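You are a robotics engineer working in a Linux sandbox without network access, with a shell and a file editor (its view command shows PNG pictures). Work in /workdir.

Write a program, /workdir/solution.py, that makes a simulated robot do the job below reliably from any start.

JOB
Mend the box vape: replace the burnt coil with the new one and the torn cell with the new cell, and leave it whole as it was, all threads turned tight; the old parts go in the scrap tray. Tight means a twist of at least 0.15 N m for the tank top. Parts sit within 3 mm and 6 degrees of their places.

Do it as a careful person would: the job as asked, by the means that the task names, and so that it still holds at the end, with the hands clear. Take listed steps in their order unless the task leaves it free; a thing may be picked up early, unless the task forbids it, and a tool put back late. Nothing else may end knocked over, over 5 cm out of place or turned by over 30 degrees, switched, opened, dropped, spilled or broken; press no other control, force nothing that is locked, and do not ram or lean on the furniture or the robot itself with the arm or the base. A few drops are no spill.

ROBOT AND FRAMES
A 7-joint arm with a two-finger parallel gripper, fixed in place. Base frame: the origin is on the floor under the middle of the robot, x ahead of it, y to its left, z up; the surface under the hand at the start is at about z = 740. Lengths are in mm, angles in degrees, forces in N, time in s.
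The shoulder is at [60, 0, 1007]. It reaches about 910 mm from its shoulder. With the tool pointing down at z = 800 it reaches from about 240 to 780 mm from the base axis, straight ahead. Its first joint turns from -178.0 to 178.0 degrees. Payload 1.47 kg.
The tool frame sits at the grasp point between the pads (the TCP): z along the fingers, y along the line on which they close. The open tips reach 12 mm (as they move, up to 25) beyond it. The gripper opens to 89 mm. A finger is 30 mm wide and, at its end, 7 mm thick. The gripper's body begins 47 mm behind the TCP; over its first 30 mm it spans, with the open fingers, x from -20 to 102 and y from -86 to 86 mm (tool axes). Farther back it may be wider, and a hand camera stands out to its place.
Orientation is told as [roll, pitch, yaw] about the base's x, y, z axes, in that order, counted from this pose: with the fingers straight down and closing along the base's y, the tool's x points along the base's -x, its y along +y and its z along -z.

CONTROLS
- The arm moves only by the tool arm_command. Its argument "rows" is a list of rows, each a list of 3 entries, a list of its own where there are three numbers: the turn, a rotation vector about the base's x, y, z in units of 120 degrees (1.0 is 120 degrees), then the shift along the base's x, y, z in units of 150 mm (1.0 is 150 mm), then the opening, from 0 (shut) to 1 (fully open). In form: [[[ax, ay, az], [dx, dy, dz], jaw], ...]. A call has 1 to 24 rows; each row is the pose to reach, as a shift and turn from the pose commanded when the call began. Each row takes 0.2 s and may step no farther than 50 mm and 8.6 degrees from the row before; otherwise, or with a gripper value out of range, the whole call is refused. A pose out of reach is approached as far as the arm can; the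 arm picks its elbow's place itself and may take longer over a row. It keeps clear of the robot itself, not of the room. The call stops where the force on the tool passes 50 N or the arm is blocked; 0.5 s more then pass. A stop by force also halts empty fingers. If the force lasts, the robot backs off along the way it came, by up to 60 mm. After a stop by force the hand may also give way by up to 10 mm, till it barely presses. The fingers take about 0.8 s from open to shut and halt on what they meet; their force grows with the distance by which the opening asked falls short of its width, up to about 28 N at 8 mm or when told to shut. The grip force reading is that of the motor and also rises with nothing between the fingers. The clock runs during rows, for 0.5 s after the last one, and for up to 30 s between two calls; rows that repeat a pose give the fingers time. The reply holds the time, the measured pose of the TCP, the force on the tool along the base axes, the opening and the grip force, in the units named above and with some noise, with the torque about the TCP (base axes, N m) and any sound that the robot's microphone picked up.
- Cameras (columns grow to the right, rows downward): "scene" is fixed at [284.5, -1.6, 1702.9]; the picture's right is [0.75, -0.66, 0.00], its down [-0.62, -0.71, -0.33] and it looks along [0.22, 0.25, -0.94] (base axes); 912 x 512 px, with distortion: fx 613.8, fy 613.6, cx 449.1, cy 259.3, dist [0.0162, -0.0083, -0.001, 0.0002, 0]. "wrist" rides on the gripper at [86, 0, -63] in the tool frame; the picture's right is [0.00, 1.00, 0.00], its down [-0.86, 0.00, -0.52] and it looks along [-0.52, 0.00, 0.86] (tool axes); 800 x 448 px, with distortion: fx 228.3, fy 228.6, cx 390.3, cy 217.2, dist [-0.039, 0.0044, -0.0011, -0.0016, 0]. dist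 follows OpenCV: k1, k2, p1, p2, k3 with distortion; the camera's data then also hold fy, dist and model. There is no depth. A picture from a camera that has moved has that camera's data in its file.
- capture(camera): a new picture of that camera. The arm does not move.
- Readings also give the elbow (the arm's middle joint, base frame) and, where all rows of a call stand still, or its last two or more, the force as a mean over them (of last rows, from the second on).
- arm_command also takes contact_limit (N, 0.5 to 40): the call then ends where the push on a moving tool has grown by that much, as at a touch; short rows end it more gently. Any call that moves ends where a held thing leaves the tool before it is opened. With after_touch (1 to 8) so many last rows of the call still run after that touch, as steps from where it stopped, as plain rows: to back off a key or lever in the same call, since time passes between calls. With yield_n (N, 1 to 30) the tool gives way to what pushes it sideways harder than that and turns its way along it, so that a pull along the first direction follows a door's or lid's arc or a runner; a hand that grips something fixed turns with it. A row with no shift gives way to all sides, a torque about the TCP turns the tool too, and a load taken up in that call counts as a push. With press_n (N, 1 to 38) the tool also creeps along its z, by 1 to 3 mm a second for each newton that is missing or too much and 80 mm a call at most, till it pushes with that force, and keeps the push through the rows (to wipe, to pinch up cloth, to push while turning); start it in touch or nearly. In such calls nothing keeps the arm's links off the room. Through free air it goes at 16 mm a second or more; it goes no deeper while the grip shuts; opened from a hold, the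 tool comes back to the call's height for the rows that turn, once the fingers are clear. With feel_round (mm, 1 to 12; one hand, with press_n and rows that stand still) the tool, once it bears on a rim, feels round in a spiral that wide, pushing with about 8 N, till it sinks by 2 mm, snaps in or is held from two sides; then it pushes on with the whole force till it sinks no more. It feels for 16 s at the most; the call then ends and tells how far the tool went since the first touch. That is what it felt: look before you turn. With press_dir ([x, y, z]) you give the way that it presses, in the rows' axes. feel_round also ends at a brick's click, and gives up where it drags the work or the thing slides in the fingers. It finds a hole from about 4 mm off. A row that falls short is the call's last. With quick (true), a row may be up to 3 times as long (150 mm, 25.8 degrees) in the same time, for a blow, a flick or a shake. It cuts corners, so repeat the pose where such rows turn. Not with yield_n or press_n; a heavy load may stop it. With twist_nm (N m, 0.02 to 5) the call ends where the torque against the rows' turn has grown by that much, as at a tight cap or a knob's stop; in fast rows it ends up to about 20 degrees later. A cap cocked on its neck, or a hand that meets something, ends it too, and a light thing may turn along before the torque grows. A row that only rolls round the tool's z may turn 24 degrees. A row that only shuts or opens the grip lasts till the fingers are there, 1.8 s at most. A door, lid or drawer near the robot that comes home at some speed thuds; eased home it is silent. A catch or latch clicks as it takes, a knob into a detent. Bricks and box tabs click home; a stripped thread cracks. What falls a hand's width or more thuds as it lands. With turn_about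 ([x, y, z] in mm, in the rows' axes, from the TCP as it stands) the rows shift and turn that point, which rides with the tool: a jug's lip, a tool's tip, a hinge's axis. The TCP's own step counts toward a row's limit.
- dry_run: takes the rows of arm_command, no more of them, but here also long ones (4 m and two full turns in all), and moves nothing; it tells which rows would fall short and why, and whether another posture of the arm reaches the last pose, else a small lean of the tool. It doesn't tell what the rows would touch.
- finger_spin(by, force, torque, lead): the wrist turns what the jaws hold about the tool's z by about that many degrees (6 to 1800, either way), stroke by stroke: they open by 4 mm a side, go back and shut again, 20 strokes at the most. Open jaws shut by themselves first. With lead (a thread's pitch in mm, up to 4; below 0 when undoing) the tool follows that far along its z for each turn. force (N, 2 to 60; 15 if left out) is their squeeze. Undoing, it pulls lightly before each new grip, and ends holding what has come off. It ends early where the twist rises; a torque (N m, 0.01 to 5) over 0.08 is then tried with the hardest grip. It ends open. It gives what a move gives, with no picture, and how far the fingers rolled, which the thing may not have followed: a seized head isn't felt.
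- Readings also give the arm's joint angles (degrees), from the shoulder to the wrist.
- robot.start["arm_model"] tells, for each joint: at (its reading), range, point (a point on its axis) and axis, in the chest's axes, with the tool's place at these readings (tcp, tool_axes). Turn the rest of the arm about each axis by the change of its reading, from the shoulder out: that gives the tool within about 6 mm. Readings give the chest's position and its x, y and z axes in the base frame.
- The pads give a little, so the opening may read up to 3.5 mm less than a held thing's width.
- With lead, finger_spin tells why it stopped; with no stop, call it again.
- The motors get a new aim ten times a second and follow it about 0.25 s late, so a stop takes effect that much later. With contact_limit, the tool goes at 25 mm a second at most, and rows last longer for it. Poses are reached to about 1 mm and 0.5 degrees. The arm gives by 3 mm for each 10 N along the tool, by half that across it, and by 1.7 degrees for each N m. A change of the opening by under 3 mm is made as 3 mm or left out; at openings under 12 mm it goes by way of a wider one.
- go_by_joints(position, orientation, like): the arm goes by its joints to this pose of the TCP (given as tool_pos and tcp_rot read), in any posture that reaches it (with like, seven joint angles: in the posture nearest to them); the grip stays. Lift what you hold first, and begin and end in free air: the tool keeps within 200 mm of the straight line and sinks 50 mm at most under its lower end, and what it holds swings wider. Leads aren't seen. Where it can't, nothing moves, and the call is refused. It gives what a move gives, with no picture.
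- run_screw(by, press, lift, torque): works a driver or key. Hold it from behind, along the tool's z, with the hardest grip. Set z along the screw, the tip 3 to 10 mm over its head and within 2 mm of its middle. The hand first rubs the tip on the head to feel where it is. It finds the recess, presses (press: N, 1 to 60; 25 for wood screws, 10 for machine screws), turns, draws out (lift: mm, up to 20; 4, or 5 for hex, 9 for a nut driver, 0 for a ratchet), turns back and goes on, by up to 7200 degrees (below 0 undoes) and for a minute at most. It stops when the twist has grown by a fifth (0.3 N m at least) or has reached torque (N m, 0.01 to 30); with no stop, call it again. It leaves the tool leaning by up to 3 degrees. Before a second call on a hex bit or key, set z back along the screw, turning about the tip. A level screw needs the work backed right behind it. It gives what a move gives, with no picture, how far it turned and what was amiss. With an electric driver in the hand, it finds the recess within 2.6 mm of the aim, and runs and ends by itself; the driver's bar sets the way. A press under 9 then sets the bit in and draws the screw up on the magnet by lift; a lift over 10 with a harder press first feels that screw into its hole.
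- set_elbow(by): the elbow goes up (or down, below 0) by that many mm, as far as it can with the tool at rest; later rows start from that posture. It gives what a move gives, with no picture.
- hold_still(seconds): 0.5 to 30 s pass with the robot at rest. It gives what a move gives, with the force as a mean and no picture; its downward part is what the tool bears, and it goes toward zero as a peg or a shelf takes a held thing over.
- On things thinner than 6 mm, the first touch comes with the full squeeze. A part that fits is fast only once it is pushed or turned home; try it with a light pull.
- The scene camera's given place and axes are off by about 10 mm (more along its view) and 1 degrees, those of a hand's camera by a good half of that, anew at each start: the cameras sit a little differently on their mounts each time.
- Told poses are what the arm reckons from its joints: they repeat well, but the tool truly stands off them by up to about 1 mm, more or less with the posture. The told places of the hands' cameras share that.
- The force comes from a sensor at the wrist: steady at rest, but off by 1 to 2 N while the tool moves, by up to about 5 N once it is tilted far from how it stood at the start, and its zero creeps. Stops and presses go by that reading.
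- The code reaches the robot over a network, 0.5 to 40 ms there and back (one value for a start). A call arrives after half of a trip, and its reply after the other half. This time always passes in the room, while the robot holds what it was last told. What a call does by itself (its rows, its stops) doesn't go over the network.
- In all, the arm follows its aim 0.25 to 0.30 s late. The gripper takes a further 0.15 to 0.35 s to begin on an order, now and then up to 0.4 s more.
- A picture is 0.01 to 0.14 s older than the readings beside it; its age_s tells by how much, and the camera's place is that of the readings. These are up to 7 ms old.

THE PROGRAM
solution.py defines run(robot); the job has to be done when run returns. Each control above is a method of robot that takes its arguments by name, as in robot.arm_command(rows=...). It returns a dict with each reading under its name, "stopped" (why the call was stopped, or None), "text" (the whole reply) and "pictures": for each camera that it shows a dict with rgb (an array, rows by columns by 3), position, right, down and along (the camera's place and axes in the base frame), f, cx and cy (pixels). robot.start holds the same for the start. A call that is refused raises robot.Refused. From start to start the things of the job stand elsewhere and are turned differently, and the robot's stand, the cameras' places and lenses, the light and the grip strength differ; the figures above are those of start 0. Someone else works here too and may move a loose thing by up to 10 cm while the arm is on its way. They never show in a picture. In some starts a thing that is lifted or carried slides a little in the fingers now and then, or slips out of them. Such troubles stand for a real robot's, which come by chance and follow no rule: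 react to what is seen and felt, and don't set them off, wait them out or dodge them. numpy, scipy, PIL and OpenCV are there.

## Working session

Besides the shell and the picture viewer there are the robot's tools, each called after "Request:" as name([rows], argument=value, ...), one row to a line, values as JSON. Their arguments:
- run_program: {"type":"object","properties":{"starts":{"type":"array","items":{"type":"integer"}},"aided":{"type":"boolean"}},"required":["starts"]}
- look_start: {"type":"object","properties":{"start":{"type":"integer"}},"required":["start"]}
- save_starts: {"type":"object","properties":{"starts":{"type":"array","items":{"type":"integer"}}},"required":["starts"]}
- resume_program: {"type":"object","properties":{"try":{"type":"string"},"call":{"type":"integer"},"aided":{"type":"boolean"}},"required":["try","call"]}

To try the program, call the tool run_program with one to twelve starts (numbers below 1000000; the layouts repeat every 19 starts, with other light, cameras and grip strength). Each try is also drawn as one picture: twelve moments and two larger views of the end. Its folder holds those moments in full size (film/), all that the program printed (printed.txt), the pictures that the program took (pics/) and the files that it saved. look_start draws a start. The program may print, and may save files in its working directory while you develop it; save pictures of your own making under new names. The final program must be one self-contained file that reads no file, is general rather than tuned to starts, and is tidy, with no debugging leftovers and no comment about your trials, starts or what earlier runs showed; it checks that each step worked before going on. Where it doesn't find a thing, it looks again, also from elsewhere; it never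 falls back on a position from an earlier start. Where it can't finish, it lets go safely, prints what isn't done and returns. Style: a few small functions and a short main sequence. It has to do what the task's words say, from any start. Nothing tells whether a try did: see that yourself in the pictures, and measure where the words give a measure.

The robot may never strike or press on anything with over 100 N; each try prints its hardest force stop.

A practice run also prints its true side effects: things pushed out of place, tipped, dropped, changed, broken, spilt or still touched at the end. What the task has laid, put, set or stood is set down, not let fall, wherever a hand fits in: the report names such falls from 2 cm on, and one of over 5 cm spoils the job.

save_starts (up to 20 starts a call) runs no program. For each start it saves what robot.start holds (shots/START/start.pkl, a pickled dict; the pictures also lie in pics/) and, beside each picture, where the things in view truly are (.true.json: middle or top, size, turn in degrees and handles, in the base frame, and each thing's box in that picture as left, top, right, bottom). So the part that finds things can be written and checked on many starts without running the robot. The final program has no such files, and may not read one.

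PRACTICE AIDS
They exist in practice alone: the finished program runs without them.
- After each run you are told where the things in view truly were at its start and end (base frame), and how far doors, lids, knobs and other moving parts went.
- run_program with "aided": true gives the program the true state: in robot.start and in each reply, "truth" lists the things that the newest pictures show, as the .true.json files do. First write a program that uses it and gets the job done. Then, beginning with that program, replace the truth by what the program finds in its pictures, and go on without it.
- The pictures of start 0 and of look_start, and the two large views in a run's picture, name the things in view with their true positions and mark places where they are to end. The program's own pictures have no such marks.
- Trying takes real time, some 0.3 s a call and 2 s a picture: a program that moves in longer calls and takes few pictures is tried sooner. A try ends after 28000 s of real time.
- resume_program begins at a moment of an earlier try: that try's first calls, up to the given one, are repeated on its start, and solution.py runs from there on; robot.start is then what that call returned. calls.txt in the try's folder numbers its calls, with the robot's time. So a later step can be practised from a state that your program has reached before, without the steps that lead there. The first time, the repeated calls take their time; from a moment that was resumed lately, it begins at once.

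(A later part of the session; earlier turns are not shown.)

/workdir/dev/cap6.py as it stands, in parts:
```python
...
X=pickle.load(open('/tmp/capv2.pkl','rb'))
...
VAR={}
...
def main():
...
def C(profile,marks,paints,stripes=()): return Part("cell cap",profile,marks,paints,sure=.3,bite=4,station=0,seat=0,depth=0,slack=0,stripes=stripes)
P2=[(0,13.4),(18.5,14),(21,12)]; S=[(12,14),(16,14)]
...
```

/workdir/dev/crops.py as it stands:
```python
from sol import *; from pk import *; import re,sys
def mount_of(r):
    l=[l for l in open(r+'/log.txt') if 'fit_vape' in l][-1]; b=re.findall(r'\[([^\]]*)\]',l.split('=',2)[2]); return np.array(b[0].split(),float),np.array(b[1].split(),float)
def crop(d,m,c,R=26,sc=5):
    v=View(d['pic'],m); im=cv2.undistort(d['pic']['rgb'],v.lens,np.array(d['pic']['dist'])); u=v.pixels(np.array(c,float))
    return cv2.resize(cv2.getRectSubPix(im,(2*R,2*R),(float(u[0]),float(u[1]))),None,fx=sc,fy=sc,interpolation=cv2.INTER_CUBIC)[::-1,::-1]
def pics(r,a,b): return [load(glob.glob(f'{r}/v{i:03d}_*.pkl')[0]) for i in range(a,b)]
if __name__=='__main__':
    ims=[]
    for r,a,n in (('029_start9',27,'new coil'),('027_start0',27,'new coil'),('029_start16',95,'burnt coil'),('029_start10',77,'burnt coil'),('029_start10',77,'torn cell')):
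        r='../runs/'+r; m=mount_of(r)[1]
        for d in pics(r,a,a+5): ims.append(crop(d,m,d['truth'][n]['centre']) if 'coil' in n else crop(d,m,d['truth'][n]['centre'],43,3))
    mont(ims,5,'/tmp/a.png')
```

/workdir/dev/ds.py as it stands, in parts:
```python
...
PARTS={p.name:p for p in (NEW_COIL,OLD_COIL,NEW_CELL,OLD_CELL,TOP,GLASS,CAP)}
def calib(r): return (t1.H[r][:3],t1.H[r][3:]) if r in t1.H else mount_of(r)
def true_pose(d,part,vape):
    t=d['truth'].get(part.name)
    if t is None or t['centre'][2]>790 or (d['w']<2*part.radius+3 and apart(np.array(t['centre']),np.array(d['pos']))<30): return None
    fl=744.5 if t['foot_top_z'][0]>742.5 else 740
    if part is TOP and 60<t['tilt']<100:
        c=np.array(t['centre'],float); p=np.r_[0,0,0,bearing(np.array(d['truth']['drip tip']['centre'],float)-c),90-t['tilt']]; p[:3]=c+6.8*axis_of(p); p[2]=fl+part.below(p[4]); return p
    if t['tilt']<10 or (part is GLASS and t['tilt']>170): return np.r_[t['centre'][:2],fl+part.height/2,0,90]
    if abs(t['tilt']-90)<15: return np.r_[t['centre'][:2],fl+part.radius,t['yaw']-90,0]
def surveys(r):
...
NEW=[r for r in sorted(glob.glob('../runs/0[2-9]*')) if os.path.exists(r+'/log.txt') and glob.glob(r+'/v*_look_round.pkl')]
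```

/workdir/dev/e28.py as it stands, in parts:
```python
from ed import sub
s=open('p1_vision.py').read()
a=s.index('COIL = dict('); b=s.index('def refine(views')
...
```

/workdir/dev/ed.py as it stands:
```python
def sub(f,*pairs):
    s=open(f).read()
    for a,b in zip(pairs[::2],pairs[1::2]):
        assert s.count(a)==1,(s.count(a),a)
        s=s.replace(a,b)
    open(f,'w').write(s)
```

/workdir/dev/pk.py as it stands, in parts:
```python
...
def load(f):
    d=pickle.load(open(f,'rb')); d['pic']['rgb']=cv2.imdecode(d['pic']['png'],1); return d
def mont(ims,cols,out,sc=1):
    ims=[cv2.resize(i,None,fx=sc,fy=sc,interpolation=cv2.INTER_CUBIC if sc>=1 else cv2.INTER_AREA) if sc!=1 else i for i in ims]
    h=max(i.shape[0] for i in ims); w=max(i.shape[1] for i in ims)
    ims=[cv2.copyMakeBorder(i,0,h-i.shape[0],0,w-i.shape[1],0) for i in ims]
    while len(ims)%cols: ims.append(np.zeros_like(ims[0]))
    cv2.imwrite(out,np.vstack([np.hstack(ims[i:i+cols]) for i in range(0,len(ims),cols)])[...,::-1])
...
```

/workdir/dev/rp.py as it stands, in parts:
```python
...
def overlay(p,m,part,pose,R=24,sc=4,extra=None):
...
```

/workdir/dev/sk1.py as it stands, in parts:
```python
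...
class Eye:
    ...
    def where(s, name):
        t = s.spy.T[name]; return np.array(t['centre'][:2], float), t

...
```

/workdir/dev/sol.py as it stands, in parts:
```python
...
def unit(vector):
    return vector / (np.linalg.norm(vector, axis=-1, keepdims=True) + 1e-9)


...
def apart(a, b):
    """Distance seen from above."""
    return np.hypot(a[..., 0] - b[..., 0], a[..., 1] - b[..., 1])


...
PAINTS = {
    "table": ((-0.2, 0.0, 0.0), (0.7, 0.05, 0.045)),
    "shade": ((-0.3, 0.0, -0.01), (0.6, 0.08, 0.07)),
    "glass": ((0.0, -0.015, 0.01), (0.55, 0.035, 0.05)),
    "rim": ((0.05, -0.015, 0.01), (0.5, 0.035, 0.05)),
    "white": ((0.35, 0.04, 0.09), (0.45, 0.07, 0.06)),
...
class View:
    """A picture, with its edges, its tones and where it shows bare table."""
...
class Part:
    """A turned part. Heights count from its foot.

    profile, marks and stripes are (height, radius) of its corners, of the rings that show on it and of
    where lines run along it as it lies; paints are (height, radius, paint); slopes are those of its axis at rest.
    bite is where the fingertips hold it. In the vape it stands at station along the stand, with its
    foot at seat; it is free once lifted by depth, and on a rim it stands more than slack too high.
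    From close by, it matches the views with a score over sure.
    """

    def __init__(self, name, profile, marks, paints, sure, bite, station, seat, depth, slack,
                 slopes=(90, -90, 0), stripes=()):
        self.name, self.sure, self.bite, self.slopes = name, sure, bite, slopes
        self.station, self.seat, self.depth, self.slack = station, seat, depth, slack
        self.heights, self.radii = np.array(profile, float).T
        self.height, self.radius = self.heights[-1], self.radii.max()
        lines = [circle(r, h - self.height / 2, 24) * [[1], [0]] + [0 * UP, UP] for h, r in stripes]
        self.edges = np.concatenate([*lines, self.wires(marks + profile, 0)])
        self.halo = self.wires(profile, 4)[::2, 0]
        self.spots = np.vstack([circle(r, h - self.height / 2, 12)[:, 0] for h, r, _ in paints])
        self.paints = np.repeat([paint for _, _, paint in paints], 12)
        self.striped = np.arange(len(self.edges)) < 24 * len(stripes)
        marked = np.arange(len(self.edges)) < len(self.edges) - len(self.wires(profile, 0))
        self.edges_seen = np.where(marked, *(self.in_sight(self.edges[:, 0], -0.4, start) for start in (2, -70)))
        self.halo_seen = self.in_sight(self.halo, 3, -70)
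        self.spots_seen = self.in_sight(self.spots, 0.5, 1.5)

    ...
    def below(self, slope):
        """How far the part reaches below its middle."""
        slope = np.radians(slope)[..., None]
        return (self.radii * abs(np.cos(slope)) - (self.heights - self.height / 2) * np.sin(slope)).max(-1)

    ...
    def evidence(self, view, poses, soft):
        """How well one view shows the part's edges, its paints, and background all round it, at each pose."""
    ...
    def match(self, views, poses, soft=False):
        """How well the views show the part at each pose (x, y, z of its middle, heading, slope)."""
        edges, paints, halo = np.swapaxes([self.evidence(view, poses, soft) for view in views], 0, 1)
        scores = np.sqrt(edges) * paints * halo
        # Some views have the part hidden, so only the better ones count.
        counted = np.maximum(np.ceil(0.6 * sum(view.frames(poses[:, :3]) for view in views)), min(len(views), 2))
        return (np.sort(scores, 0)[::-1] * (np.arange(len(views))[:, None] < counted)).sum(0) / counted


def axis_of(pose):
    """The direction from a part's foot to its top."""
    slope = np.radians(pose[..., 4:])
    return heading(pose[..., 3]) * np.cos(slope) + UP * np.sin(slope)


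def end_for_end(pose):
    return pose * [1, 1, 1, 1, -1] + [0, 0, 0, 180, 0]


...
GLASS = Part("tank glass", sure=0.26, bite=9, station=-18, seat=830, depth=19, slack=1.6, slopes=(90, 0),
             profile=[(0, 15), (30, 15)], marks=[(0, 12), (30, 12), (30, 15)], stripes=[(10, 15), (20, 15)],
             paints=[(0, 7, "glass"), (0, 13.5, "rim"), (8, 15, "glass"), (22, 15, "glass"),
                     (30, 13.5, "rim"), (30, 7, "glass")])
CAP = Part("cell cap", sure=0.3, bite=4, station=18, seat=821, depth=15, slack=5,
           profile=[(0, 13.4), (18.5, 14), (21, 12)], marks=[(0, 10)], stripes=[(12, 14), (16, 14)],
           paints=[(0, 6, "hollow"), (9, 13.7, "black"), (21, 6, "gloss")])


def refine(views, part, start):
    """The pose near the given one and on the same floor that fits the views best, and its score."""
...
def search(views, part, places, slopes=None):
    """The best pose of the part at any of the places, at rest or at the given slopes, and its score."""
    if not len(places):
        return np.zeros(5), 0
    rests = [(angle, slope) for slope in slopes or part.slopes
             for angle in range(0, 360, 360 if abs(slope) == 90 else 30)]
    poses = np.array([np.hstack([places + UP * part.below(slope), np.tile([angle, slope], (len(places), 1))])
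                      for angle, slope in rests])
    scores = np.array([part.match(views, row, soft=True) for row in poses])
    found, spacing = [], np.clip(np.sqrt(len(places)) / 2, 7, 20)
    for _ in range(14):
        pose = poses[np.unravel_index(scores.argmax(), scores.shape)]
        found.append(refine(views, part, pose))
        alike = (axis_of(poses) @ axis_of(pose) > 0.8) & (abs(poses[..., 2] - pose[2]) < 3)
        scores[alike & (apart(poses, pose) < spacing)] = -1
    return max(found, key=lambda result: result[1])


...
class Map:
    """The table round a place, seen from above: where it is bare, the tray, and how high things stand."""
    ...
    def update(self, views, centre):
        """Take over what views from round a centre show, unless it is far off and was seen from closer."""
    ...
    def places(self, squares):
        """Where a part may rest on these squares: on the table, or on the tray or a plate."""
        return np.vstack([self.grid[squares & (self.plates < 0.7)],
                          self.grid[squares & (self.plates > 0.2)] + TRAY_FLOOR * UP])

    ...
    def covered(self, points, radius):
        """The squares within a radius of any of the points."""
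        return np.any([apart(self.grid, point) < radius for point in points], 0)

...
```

```bash
cd /workdir/dev && cat > cap7.py <<'E'
from cap6 import *
PAINTS['b2']=((-1.55,0,0),(0.8,0.16,0.16))
H=(0,6,"hollow"); F=(9,13.7,"b2")
VAR.update(d=C(P2,[(0,10)],[H,F,(21,6,"gloss"),(21,11,"gloss")],[(14,14)]),
 e=C(P2,[(0,10),(9,13.7)],[H,F,(21,6,"gloss"),(21,11.5,"gloss")],[(14,14)]),
 f=C(P2,[(0,10),(9,13.7)],[H,F,(21,6,"gloss"),(20,12.8,"gloss")],[(14,14)]),
 g=C(P2,[(0,10),(9,13.7)],[H,(21,6,"gloss"),(20,12.8,"gloss")],[(14,14)]),
 h=C(P2,[(0,10),(9,13.7)],[H,(9,13.7,"black"),(21,6,"gloss"),(20,12.8,"black")],[(14,14)]),
 i=C(P2,[(0,10),(9,13.7)],[H,F,(21,6,"gloss"),(20,12.8,"b2")],[(14,14)]))
R=main()
E
time python cap7.py
```

```text
== d
    0 score 0.43 0.44 0.45 (med 0.55) err -1.53 -1.43 (med -0.57) | vs 90: 0.94 1.06 1.08 1.09 1.10 1.13 (med 1.24) | vs -90: 4.04 4.17 (med 6.55) | vs 180: 0.83 0.97 1.01 1.01 1.02 1.02 (med 1.13)
  -90 score 0.45 0.53 0.54 (med 0.56) err -1.08 -0.96 (med -0.60) | vs 90: 1.50 1.52 (med 1.68) | vs 0: 1.58 1.67 (med 1.77)
   90 score 0.54 0.55 0.56 (med 0.67) err -1.27 -1.18 (med -0.47) | vs -90: 5.09 5.16 (med 7.12) | vs 0: 1.47 1.49 (med 1.70)
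== e
    0 score 0.40 0.40 0.42 (med 0.52) err -1.23 -1.20 (med -0.62) | vs 90: 0.88 0.99 1.00 1.00 1.04 1.05 (med 1.15) | vs -90: 3.57 3.66 (med 5.70) | vs 180: 0.93 0.99 1.06 1.07 1.07 1.09 (med 1.19)
  -90 score 0.43 0.50 0.52 (med 0.55) err -1.09 -0.98 (med -0.57) | vs 90: 1.44 1.53 (med 1.75) | vs 0: 1.56 1.61 (med 1.81)
   90 score 0.50 0.52 0.52 (med 0.62) err -1.28 -1.15 (med -0.51) | vs -90: 4.84 5.02 (med 7.04) | vs 0: 1.54 1.55 (med 1.73)
== f
    0 score 0.34 0.38 0.41 (med 0.51) err -1.62 -1.34 (med -0.63) | vs 90: 0.95 0.96 1.00 1.00 1.02 1.03 (med 1.13) | vs -90: 3.47 3.49 (med 5.31) | vs 180: 0.91 0.95 0.96 0.98 1.03 1.04 (med 1.12)
  -90 score 0.43 0.50 0.52 (med 0.55) err -1.09 -0.98 (med -0.57) | vs 90: 1.52 1.57 (med 1.72) | vs 0: 1.62 1.75 (med 1.91)
   90 score 0.45 0.47 0.49 (med 0.60) err -1.54 -1.10 (med -0.46) | vs -90: 4.52 4.61 (med 6.59) | vs 0: 1.54 1.55 (med 1.67)
== g
    0 score 0.32 0.35 0.38 (med 0.52) err -1.44 -1.24 (med -0.70) | vs 90: 0.89 0.90 0.96 0.96 0.98 1.00 (med 1.14) | vs -90: 4.57 4.68 (med 8.54) | vs 180: 0.88 0.89 0.93 0.94 0.97 0.98 (med 1.10)
  -90 score 0.48 0.51 0.52 (med 0.56) err -1.28 -1.09 (med -0.58) | vs 90: 1.44 1.47 (med 1.74) | vs 0: 1.49 1.52 (med 1.70)
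   90 score 0.45 0.47 0.49 (med 0.60) err -1.54 -1.10 (med -0.46) | vs -90: 16.41 18.32 (med 36.72) | vs 0: 1.49 1.53 (med 1.70)
== h
    0 score 0.33 0.33 0.38 (med 0.49) err -1.58 -1.41 (med -0.60) | vs 90: 0.82 0.90 0.91 0.99 0.99 0.99 (med 1.14) | vs -90: 4.33 4.37 (med 6.16) | vs 180: 0.80 0.96 0.99 1.01 1.02 1.03 (med 1.13)
  -90 score 0.44 0.52 0.52 (med 0.56) err -1.05 -1.01 (med -0.57) | vs 90: 1.50 1.55 (med 1.79) | vs 0: 1.76 1.82 (med 1.89)
   90 score 0.46 0.48 0.48 (med 0.58) err -1.29 -1.25 (med -0.55) | vs -90: 4.37 4.40 (med 6.17) | vs 0: 1.46 1.50 (med 1.69)
== i
    0 score 0.34 0.37 0.38 (med 0.50) err -1.29 -1.26 (med -0.61) | vs 90: 0.91 0.95 0.96 0.97 0.97 1.02 (med 1.12) | vs -90: 3.45 3.46 (med 5.33) | vs 180: 0.85 0.96 0.99 1.01 1.03 1.03 (med 1.15)
  -90 score 0.43 0.50 0.52 (med 0.55) err -1.09 -0.98 (med -0.57) | vs 90: 1.50 1.54 (med 1.74) | vs 0: 1.62 1.70 (med 1.94)
   90 score 0.46 0.48 0.49 (med 0.61) err -1.56 -1.06 (med -0.49) | vs -90: 4.64 4.66 (med 6.71) | vs 0: 1.57 1.61 (med 1.73)
real	2m3.342s
user	3m57.158s
sys	0m2.246s
```

```bash
cd /workdir/dev && cp p1_vision.py p1_045.py && cp p2_job.py p2_045.py && cat ed.py && python - <<'E'
from ed import sub
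sub('p1_vision.py',
'''    From close by, it matches the views with a score over sure.
''','''    From close by, it matches the views with a score over sure. A squat part looks rather round
    even as it lies, so the score for standing is weighted by on_end.
''',
'''                 slopes=(90, -90, 0), stripes=()):
        self.name, self.sure, self.bite, self.slopes = name, sure, bite, slopes
''','''                 slopes=(90, -90, 0), stripes=(), on_end=1.0):
        self.name, self.sure, self.on_end, self.bite, self.slopes = name, sure, on_end, bite, slopes
''',
'''        scores = np.sqrt(edges) * paints * halo
''','''        scores = np.sqrt(edges) * paints * halo * np.where(abs(poses[:, 4]) == 90, self.on_end, 1)
''')
E
cat p1_vision.py p2_job.py > sol.py
cat > cap8.py <<'E'
from cap6 import *
PAINTS['b2']=((-1.55,0,0),(0.8,0.16,0.16))
H=(0,6,"hollow"); F=(9,13.7,"b2")
VAR.update(now=CAP,d=C(P2,[(0,10)],[H,F,(21,6,"gloss"),(21,11,"gloss")],[(14,14)]),
 e=C(P2,[(0,10),(9,13.7)],[H,F,(21,6,"gloss"),(21,11,"gloss")],[(14,14)]))
VAR['d'].on_end=0.78; VAR['e'].on_end=0.74
def two(i):
    r,a,b,m,p=X[i]; V=[View(x,m) for x in a]; Hs=[View(x,m) for x in b]; out={}
    cen=np.mean([v.place for v in V],0); M=Map(cen); M.update(V,cen)
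    for k,P in VAR.items():
        q,s=search(V,P,M.places(M.covered([p],16)))
        row=[s,apart(q,p),np.degrees(np.arccos(np.clip(axis_of(q)@axis_of(p),-1,1)))]
        t=q if row[2]<90 else end_for_end(q)
        row+=[refine(Hs,P,t.copy())[1],refine(Hs,P,end_for_end(t))[1],abs(unit(Hs[0].place-p[:3])@axis_of(p))] if Hs else [np.nan]*3
        out[k]=row
    return out
R=mp.Pool(2).map(two,range(len(X)),1); sl=np.array([x[4][4] for x in X])
f=lambda v,n=8:' '.join(f'{x:.2f}' for x in np.sort(v)[:n])+f' (med {np.nanmedian(v):.2f})'
for k in VAR:
    A=np.array([r[k] for r in R]); print('==',k)
    for s in (0,-90,90):
        B=A[sl==s]; G=B[B[:,5]>0.4]; print(s,len(B),'score',f(B[:,0],3),'err',f(-B[:,1],2),'ang',np.sort(B[:,2])[::-1][:12].round(),'\n      hover',f(G[:,3],3),'ratio',f(G[:,3]/G[:,4],6))
E
time python cap8.py
```

```text
def sub(f,*pairs):
    s=open(f).read()
    for a,b in zip(pairs[::2],pairs[1::2]):
        assert s.count(a)==1,(s.count(a),a)
        s=s.replace(a,b)
    open(f,'w').write(s)
== now
0 38 score 0.40 0.43 0.43 (med 0.54) err -2.53 -2.10 (med -0.59) ang [179. 179.  90.  90.  90.  90.  90.  90.  90.  90.  90.   3.] 
      hover 0.07 0.08 0.08 (med 0.32) ratio 0.17 0.23 0.23 0.25 0.28 0.37 (med 1.62)
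-90 8 score 0.44 0.51 0.52 (med 0.55) err -1.02 -1.01 (med -0.57) ang [0. 0. 0. 0. 0. 0. 0. 0.] 
      hover 0.40 0.41 0.45 (med 0.48) ratio 1.49 1.51 1.72 1.83 1.89 2.05 (med 1.86)
90 26 score 0.54 0.57 0.57 (med 0.67) err -1.27 -1.08 (med -0.47) ang [0. 0. 0. 0. 0. 0. 0. 0. 0. 0. 0. 0.] 
      hover 0.15 0.26 0.30 (med 0.50) ratio 1.02 1.48 1.89 1.90 2.45 2.45 (med 5.45)
== d
0 38 score 0.44 0.45 0.47 (med 0.55) err -1.52 -1.49 (med -0.58) ang [180. 179.   6.   6.   2.   2.   2.   1.   1.   1.   1.   1.] 
      hover 0.23 0.23 0.27 (med 0.38) ratio 0.77 0.79 1.00 1.18 1.22 1.31 (med 1.52)
-90 8 score 0.35 0.41 0.42 (med 0.44) err -1.08 -0.97 (med -0.58) ang [0. 0. 0. 0. 0. 0. 0. 0.] 
      hover 0.30 0.31 0.36 (med 0.37) ratio 1.39 1.48 1.62 1.62 1.75 2.33 (med 1.69)
90 26 score 0.42 0.43 0.44 (med 0.52) err -1.24 -1.15 (med -0.48) ang [0. 0. 0. 0. 0. 0. 0. 0. 0. 0. 0. 0.] 
      hover 0.12 0.20 0.20 (med 0.33) ratio 0.93 1.34 1.68 1.70 2.05 2.05 (med 5.06)
== e
0 38 score 0.42 0.42 0.44 (med 0.52) err -1.50 -1.46 (med -0.54) ang [180. 179.   6.   6.   2.   2.   2.   2.   2.   1.   1.   1.] 
      hover 0.21 0.27 0.30 (med 0.36) ratio 0.69 0.97 0.98 1.09 1.28 1.31 (med 1.52)
-90 8 score 0.32 0.37 0.38 (med 0.40) err -1.08 -0.97 (med -0.58) ang [0. 0. 0. 0. 0. 0. 0. 0.] 
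      hover 0.27 0.28 0.32 (med 0.33) ratio 1.43 1.57 1.68 1.70 1.78 2.41 (med 1.74)
90 26 score 0.38 0.39 0.39 (med 0.46) err -1.27 -1.21 (med -0.47) ang [0. 0. 0. 0. 0. 0. 0. 0. 0. 0. 0. 0.] 
      hover 0.11 0.19 0.19 (med 0.29) ratio 0.89 1.27 1.60 1.61 2.06 2.06 (med 4.76)
real	2m30.243s
user	4m53.741s
sys	0m1.652s
```

```bash
cd /workdir/dev && grep -n '"black"' sol.py && cat > cap9.py <<'E'
from cap6 import *
import hv, rp
PAINTS['b2']=((-1.55,0,0),(0.8,0.16,0.16))
H=(0,6,"hollow"); F=(9,13.7,"b2")
d=C(P2,[(0,10)],[H,F,(21,6,"gloss"),(21,11,"gloss")],[(14,14)]); d.on_end=0.78
ims=[]
for i,(r,a,b,m,p) in enumerate(X):
    if not b: continue
    Hs=[View(b[0],m)]; p=p.copy(); t=refine(Hs,d,p.copy()); f=refine(Hs,d,end_for_end(p))
    if t[1]<0.22 or t[1]/f[1]<1 and abs(unit(Hs[0].place-p[:3])@axis_of(p))>0.4:
        print(i,r,p,t,f[1]); ims.append(lab(rp.overlay(b[0],m,d,p,R=50,sc=2),str(i)))
mont(ims,6,'/tmp/a.png')
hv.VAR.update(now=CAP,d=d); hv.main(CAP,(6,8,10,10),'037')
E
time python cap9.py
```

```text
85:    "black": ((-1.8, 0.0, 0.0), (0.7, 0.17, 0.17)),
302:           paints=[(0, 6, "hollow"), (9, 13.7, "black"), (21, 6, "gloss")])
21 ../runs/039_start15 [527. 171. 754.   9.   0.] (array([526.06, 170.83, 754.  ,   2.02,   0.  ]), np.float64(0.0)) 0.0
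34 ../runs/035_start43 [526.  190.  750.5   0.   90. ] (array([528.36, 199.99, 750.5 ,   0.  ,  90.  ]), np.float64(0.19652549962326257)) 0.04595909622853172
36 ../runs/035_start50 [472.   15.  750.5   0.   90. ] (array([472.9 ,  17.21, 750.5 ,   0.  ,  90.  ]), np.float64(0.19765782676850396)) 0.03576887882469031
37 ../runs/035_start53 [568.  218.  750.5   0.   90. ] (array([568.23, 218.15, 750.5 ,   0.  ,  90.  ]), np.float64(0.12379426912862183)) 0.028375832920752325
50 ../runs/043_start13 [ 460.  102.  754. -197.    0.] (array([ 451.91,  105.01,  754.  , -195.13,    0.  ]), np.float64(0.3660494411121882)) 0.4395861249669729
56 ../runs/041_start60 [ 534.  -187.   750.5    0.    90. ] (array([ 533.31, -187.09,  750.5 ,    0.  ,   90.  ]), np.float64(0.312371573073423)) 0.3378705132559547
68 ../runs/046_start83 [655.8  15.5 754.  141.    0. ] (array([661.47,  18.57, 754.  , 119.58,   0.  ]), np.float64(0.3967734349489382)) 0.3975759154203988
69 ../runs/046_start83 [511.  -32.7 754.   77.    0. ] (array([513.56, -21.98, 754.  ,  72.16,   0.  ]), np.float64(0.36875517990128914)) 0.4049623525772961
== now
   L near 54 55<179 57<179 58<178 59
   L far  39<90 41<179 42<180 42<176 49 50 51<179 52<179
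   S near 57 62 63 65 67 67 68 69 70 73
   S far  49 57 57 57 58 58 59 60 62 69
   false 20@199 20@101 20@206 19@39 18@146 18@58 17@85 16@354 16@53 16@188
== d
   L near 55<180 58<179 59 59<179 61
   L far  42 45 46<179 47<179 50 53 55<180 56
   S near 43 46 48 50 51 51 52 53 55 57
   S far  36 44 45 45 45 45 46 47 48 53
   false 27@208 25@194 24@200 23@268 21@276 20@217 20@224 19@356 19@236 18@58
real	2m25.836s
user	4m25.415s
sys	0m2.213s
```

View /tmp/a.png

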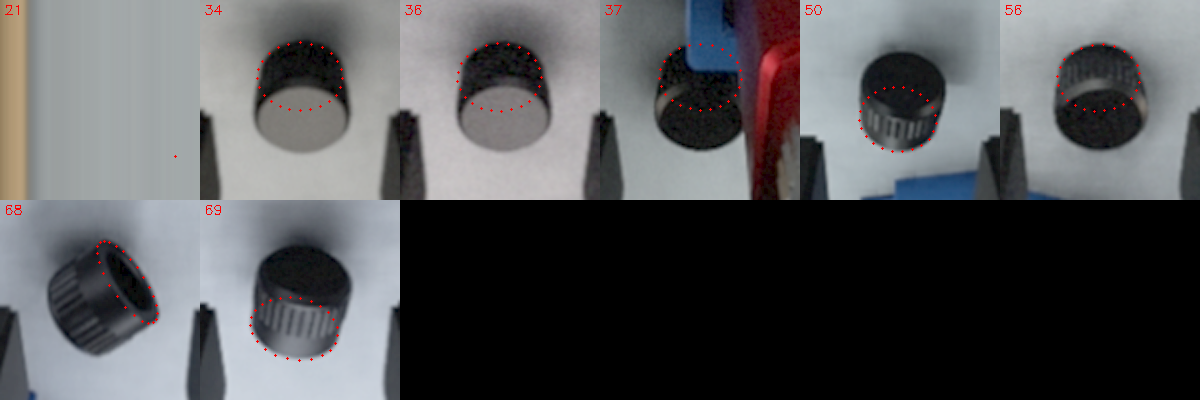

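```bash
cd /workdir/dev && python - <<'E'
from ed import sub
sub('p1_vision.py',
''' * np.where(abs(poses[:, 4]) == 90, self.on_end, 1)
''','''
''',
'''    return max(found, key=lambda result: result[1])
''','''    return max(found, key=lambda result: result[1] * (part.on_end if abs(result[0][4]) == 90 else 1))
''',
'''    even as it lies, so the score for standing is weighted by on_end.
''','''    even as it lies, so a search weighs its standing poses by on_end.
''')
E
cat p1_vision.py p2_job.py > sol.py
cat > cap10.py <<'E'
from cap6 import *
PAINTS['b2']=((-1.55,0,0),(0.8,0.16,0.16))
PAINTS['b3']=((-1.7,0,0),(0.9,0.17,0.17))
H=(0,6,"hollow"); F=(9,13.7,"b2")
VAR.update(now=CAP,d=C(P2,[(0,10)],[H,F,(21,6,"gloss"),(21,11,"gloss")],[(14,14)]),
 d2=C(P2,[(0,10)],[H,F,(21,6,"gloss"),(21,11,"b2")],[(14,14)]),
 d3=C(P2,[(0,10)],[H,(9,13.7,"b3"),(21,6,"gloss"),(21,11,"b3")],[(14,14)]),
 d4=C(P2,[(0,10)],[H,(9,13.7,"b3"),(21,6,"gloss")],[(14,14)]))
if not os.path.exists('/tmp/hov.pkl'):
    Hv=[]
    for r in NEW:
        if r[8:]<'034': continue
        for f in sorted(glob.glob(r+'/v*_pick.pkl'))[::-1]:
            d=pickle.load(open(f,'rb')); t=d['truth'].get('cell cap')
            if t and t['centre'][2]<755 and t['tilt']<10 and apart(np.array(t['centre']),np.array(d['pos']))<6:
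                Hv.append((r,f,calib(r)[1],np.r_[t['centre'][:2],750.5,0,90])); break
    pickle.dump(Hv,open('/tmp/hov.pkl','wb'))
Hv=pickle.load(open('/tmp/hov.pkl','rb'))
def hov(i):
    r,f,m,p=Hv[i]; Hs=[View(load(f)['pic'],m)]
    return [[refine(Hs,P,p.copy())[1],refine(Hs,P,end_for_end(p))[1]] for P in VAR.values()]
def hov2(i):
    r,a,b,m,p=X[i]
    if not b or p[4]==90 or i==21: return [[np.nan]*2]*len(VAR)
    Hs=[View(b[0],m)]
    if abs(unit(Hs[0].place-p[:3])@axis_of(p))<0.4: return [[np.nan]*2]*len(VAR)
    return [[refine(Hs,P,p.copy())[1],refine(Hs,P,end_for_end(p))[1]] for P in VAR.values()]
for fn,n in ((hov,len(Hv)),(hov2,len(X))):
    A=np.array(mp.Pool(2).map(fn,range(n))); print(fn.__name__,np.isfinite(A[:,0,0]).sum())
    for j,k in enumerate(VAR): print(k,'score',np.sort(A[:,j,0])[:7],'ratio',np.sort(A[:,j,0]/A[:,j,1])[:9],np.nanmedian(A[:,j,0]/A[:,j,1]).round(2))
del VAR['now'],VAR['d']; main()
E
time python cap10.py
```

```text
hov 74
now score [0.15 0.21 0.26 0.27 0.3  0.31 0.31] ratio [1.02 1.36 1.44 1.44 1.72 1.89 1.9  2.29 2.45] 6.34
d score [0.16 0.21 0.25 0.25 0.27 0.29 0.29] ratio [0.92 1.15 1.16 1.24 1.54 1.68 1.71 1.91 2.08] 6.02
d2 score [0.17 0.21 0.22 0.22 0.24 0.25 0.25] ratio [0.98 1.23 1.23 1.31 1.63 1.77 1.79 2.02 2.2 ] 5.79
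d3 score [0.2  0.21 0.22 0.24 0.24 0.27 0.27] ratio [1.07 1.32 1.37 1.41 1.76 1.88 1.9  2.16 2.3 ] 5.92
d4 score [0.16 0.2  0.26 0.3  0.31 0.32 0.34] ratio [0.97 1.32 1.37 1.39 1.67 1.81 1.85 2.09 2.38] 6.08
hov2 35
now score [0.22 0.25 0.26 0.28 0.29 0.29 0.29] ratio [0.84 0.91 0.94 1.22 1.22 1.33 1.37 1.38 1.41] 1.66
d score [0.23 0.28 0.29 0.29 0.32 0.32 0.33] ratio [0.83 0.91 1.   1.14 1.29 1.31 1.33 1.34 1.38] 1.62
d2 score [0.22 0.23 0.3  0.33 0.34 0.34 0.35] ratio [0.84 0.85 1.   1.28 1.35 1.38 1.39 1.42 1.47] 1.66
d3 score [0.23 0.23 0.31 0.31 0.35 0.37 0.37] ratio [0.76 0.93 1.03 1.18 1.19 1.4  1.41 1.42 1.48] 1.71
d4 score [0.25 0.3  0.31 0.33 0.34 0.35 0.36] ratio [0.9  0.99 1.02 1.16 1.35 1.44 1.48 1.55 1.55] 1.73
== d2
    0 score 0.43 0.43 0.43 (med 0.55) err -1.35 -1.35 (med -0.58) | vs 90: 0.96 1.03 1.04 1.09 1.10 1.11 (med 1.21) | vs -90: 3.99 4.02 (med 6.50) | vs 180: 0.83 0.98 1.01 1.02 1.04 1.05 (med 1.14)
  -90 score 0.45 0.53 0.54 (med 0.56) err -1.08 -0.96 (med -0.60) | vs 90: 1.48 1.48 (med 1.69) | vs 0: 1.54 1.65 (med 1.77)
   90 score 0.54 0.55 0.57 (med 0.67) err -1.25 -1.15 (med -0.47) | vs -90: 5.12 5.18 (med 7.11) | vs 0: 1.47 1.52 (med 1.72)
== d3
    0 score 0.42 0.44 0.45 (med 0.56) err -1.59 -1.51 (med -0.57) | vs 90: 0.95 1.03 1.04 1.09 1.09 1.11 (med 1.23) | vs -90: 4.20 4.23 (med 6.55) | vs 180: 0.84 0.98 1.01 1.01 1.04 1.05 (med 1.12)
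  -90 score 0.46 0.55 0.56 (med 0.59) err -1.08 -1.01 (med -0.55) | vs 90: 1.46 1.47 (med 1.62) | vs 0: 1.57 1.60 (med 1.66)
   90 score 0.54 0.56 0.57 (med 0.67) err -1.25 -1.17 (med -0.39) | vs -90: 4.97 4.97 (med 6.94) | vs 0: 1.44 1.49 (med 1.66)
== d4
    0 score 0.42 0.44 0.46 (med 0.57) err -1.54 -1.48 (med -0.57) | vs 90: 0.88 0.96 0.97 1.03 1.04 1.06 (med 1.20) | vs -90: 4.23 4.34 (med 6.48) | vs 180: 0.83 0.99 0.99 0.99 1.01 1.02 (med 1.09)
  -90 score 0.46 0.55 0.56 (med 0.59) err -1.08 -1.01 (med -0.55) | vs 90: 2.08 2.19 (med 2.33) | vs 0: 1.57 1.67 (med 1.74)
   90 score 0.54 0.57 0.57 (med 0.67) err -1.28 -1.08 (med -0.48) | vs -90: 4.74 4.97 (med 7.09) | vs 0: 1.35 1.41 (med 1.63)
real	1m30.457s
user	2m48.178s
sys	0m4.243s
```

```bash
cd /workdir/dev && python - <<'E'
from ed import sub
sub('p1_vision.py',
'''"black": ((-1.8, 0.0, 0.0), (0.7, 0.17, 0.17))''','''"black": ((-1.7, 0.0, 0.0), (0.9, 0.17, 0.17))''',
'''CAP = Part("cell cap", sure=0.3, bite=4, station=18, seat=821, depth=15, slack=5,
           profile=[(0, 13.4), (18.5, 14), (21, 12)], marks=[(0, 10)], stripes=[(12, 14), (16, 14)],
           paints=[(0, 6, "hollow"), (9, 13.7, "black"), (21, 6, "gloss")])
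''','''CAP = Part("cell cap", sure=0.33, on_end=0.85, bite=4, station=18, seat=821, depth=15, slack=5,
           profile=[(0, 13.4), (18.5, 14), (21, 12)], marks=[(0, 10)], stripes=[(14, 14)],
           paints=[(0, 6, "hollow"), (9, 13.7, "black"), (21, 11, "black"), (21, 6, "gloss")])
''')
E
cat p1_vision.py p2_job.py > sol.py
cat > all1.py <<'E'
from ds import *
import multiprocessing as mp, warnings; warnings.simplefilter('ignore')
cv2.setNumThreads(1); np.set_printoptions(suppress=True,precision=2,linewidth=220)
if not os.path.exists('/tmp/all.pkl'):
    J=[]
    for r in NEW:
        if r[8:]<'034': continue
        try: m=calib(r)[1]
        except Exception: continue
        seen=set()
        for fs in surveys(r):
            d=pickle.load(open(fs[-1],'rb'))
            for n,P in PARTS.items():
                try: tp=true_pose(d,P,None)
                except KeyError: continue
                if tp is None or apart(tp,np.array(d['pos']))>45: continue
                key=(n,tuple(tp[:2]//5))
                if key not in seen: seen.add(key); J.append((n,r,fs,m,tp))
    pickle.dump(J,open('/tmp/all.pkl','wb'))
J=pickle.load(open('/tmp/all.pkl','rb'))
def one(j):
    n,r,fs,m,p=j; P=PARTS[n]; V=[View(load(f)['pic'],m) for f in fs]; fl=740 if p[2]-P.below(p[4])<742 else 744
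    def R(h,s): return refine(V,P,np.r_[p[:2],fl+P.below(s),h,s])[1]
    st=max(R(0,s) for s in P.slopes if abs(s)==90)
    ly=max(R(h,p[4] if p[4]!=90 else 0) for h in ((p[3],p[3]+180) if p[4]!=90 else range(0,360,60)))
    return st,ly
if __name__=='__main__':
  for n in PARTS:
    L=[j for j in J if j[0]==n and j[4][4]!=90][:45]; S=[j for j in J if j[0]==n and j[4][4]==90]; S=S if n=='cell cap' else S[::max(1,len(S)//25)]
    A=np.array(mp.Pool(2).map(one,L+S,1)); a,b=A[:len(L)],A[len(L):]
    print(n,'lying',len(L),'score',np.sort(a[:,1])[:3],'ratio',np.sort(a[:,1]/a[:,0])[:6],'| standing',len(S),'score',np.sort(b[:,0])[:3],'ratio',np.sort(b[:,0]/b[:,1])[:6],flush=True)
E
time python all1.py
```

```text
new coil lying 34 score [0.12 0.18 0.18] ratio [1.46 1.5  1.52 1.52 1.57 1.67] | standing 27 score [0.25 0.26 0.26] ratio [2.43 2.5  2.53 2.7  2.74 2.75]
burnt coil lying 19 score [0.18 0.2  0.2 ] ratio [1.18 1.18 1.31 1.33 1.45 1.53] | standing 34 score [0.27 0.28 0.29] ratio [2.75 2.9  3.06 3.07 3.16 3.25]
new cell lying 45 score [0.29 0.36 0.38] ratio [1.54 2.06 2.08 2.1  2.18 2.26] | standing 31 score [0.22 0.26 0.27] ratio [6.03 7.36 7.49 8.75 8.94 9.11]
torn cell lying 7 score [0.18 0.33 0.36] ratio [1.34 2.12 2.3  2.67 3.58 4.  ] | standing 33 score [0.23 0.24 0.24] ratio [3.71 5.18 5.46 5.92 6.12 6.25]
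tank top lying 32 score [0.17 0.19 0.2 ] ratio [1.72 1.74 1.82 1.83 1.92 1.93] | standing 27 score [0.38 0.38 0.39] ratio [4.69 5.64 7.09 7.13 7.19 7.34]
tank glass lying 17 score [0.26 0.28 0.29] ratio [0.89 1.15 1.19 1.22 1.24 1.25] | standing 27 score [0.33 0.36 0.36] ratio [0.99 1.16 1.18 1.21 1.22 1.23]
cell cap lying 31 score [0.45 0.48 0.49] ratio [1.03 1.09 1.09 1.17 1.18 1.19] | standing 90 score [0.47 0.52 0.52] ratio [1.4  1.44 1.48 1.49 1.49 1.49]
real	4m7.008s
user	7m50.077s
sys	0m11.557s
```

```bash
cd /workdir/dev && cat > gl1.py <<'E'
from all1 import *
import rp
G=[j for j in J if j[0]=='tank glass']
VAR={'now':GLASS}
def two(j):
    n,r,fs,m,p=j; V=[View(load(f)['pic'],m) for f in fs]; fl=740 if p[2]-15<742 else 744; out=[]
    for P in VAR.values():
        def R(h,s): return refine(V,P,np.r_[p[:2],fl+15,h,s])
        st=R(0,90); ly=max((R(h,0) for h in ((p[3],) if p[4]!=90 else range(0,180,45))),key=lambda x:x[1])
        out.append([[x[1],apart(x[0],p),*np.array([P.evidence(w,x[0][None],False) for w in V])[...,0].mean(0)] for x in (st,ly)])
    return out
def main(sel=None):
    g=G if sel is None else [G[i] for i in sel]
    A=np.array(mp.Pool(2).map(two,g,1)); S=np.array([j[4][4]==90 for j in g])
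    for i,k in enumerate(VAR):
        a,b=A[~S,i],A[S,i]
        print(k,'lying',len(a),'score',np.sort(a[:,1,0])[:3],'ratio',np.sort(a[:,1,0]/a[:,0,0])[:6],'err',np.sort(a[:,1,1])[-2:],'true',np.median(a[:,1,2:],0),'false',np.median(a[:,0,2:],0))
        print('   standing',len(b),'score',np.sort(b[:,0,0])[:3],'ratio',np.sort(b[:,0,0]/b[:,1,0])[:12],'err',np.sort(b[:,0,1])[-2:],'true',np.median(b[:,0,2:],0),'false',np.median(b[:,1,2:],0),flush=True)
    return A,S
if __name__=='__main__':
    A,S=main(); ratio=np.where(S,A[:,0,0,0]/A[:,0,1,0],A[:,0,1,0]/A[:,0,0,0]); pickle.dump((ratio,S),open('/tmp/glr.pkl','wb')); ims=[]
    for i in np.argsort(ratio)[:8]:
        n,r,fs,m,p=G[i]; print(i,r,os.path.basename(fs[0]),p,A[i,0].ravel())
        for f in fs:
            d=load(f); ims.append(lab(crop(d,m,p[:3],26,3),str(i)))
    mont(ims,10,'/tmp/a.png')
E
time python gl1.py
```

```text
now lying 17 score [0.21 0.28 0.29] ratio [0.89 1.02 1.14 1.15 1.19 1.22] err [4.77 8.49] true [0.27 0.82 0.85] false [0.14 0.76 0.85]
   standing 108 score [0.28 0.29 0.29] ratio [0.88 0.95 0.98 0.99 1.03 1.05 1.11 1.13 1.13 1.14 1.15 1.16] err [3.95 6.26] true [0.35 0.73 0.87] false [0.16 0.79 0.87]
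30 ../runs/038_start1 v084_look_round.pkl [567. -10. 755.   0.  90.] [0.31 3.61 0.22 0.63 0.92 0.36 2.29 0.17 0.78 0.91]
82 ../runs/042_start4 v039_look_round.pkl [564.  85. 755.  89.   0.] [0.32 1.08 0.21 0.66 0.83 0.28 4.77 0.26 0.59 0.82]
52 ../runs/039_start16 v027_look_round.pkl [452. 167. 755.   0.  90.] [0.29 6.26 0.17 0.66 0.77 0.3  2.19 0.16 0.71 0.83]
74 ../runs/042_start1 v045_look_round.pkl [568.   3. 755.   0.  90.] [0.33 0.5  0.34 0.53 0.93 0.34 0.82 0.17 0.77 0.92]
19 ../runs/037_start1 v050_look_round.pkl [552.  85. 755.   0.  90.] [0.32 3.26 0.22 0.68 0.9  0.33 2.73 0.17 0.76 0.89]
99 ../runs/043_start15 v037_look_round.pkl [597. 113. 755. -89.   0.] [0.2  4.85 0.15 0.49 0.69 0.21 8.49 0.13 0.51 0.68]
119 ../runs/045_start74 v048_look_round.pkl [438. 368. 755.   0.  90.] [0.29 3.79 0.18 0.69 0.87 0.28 1.51 0.14 0.74 0.84]
75 ../runs/042_start1 v051_look_round.pkl [504.  19. 755.   0.  90.] [0.33 0.57 0.31 0.59 0.91 0.31 1.44 0.15 0.77 0.9 ]
real	1m16.161s
user	2m19.135s
sys	0m4.071s
```

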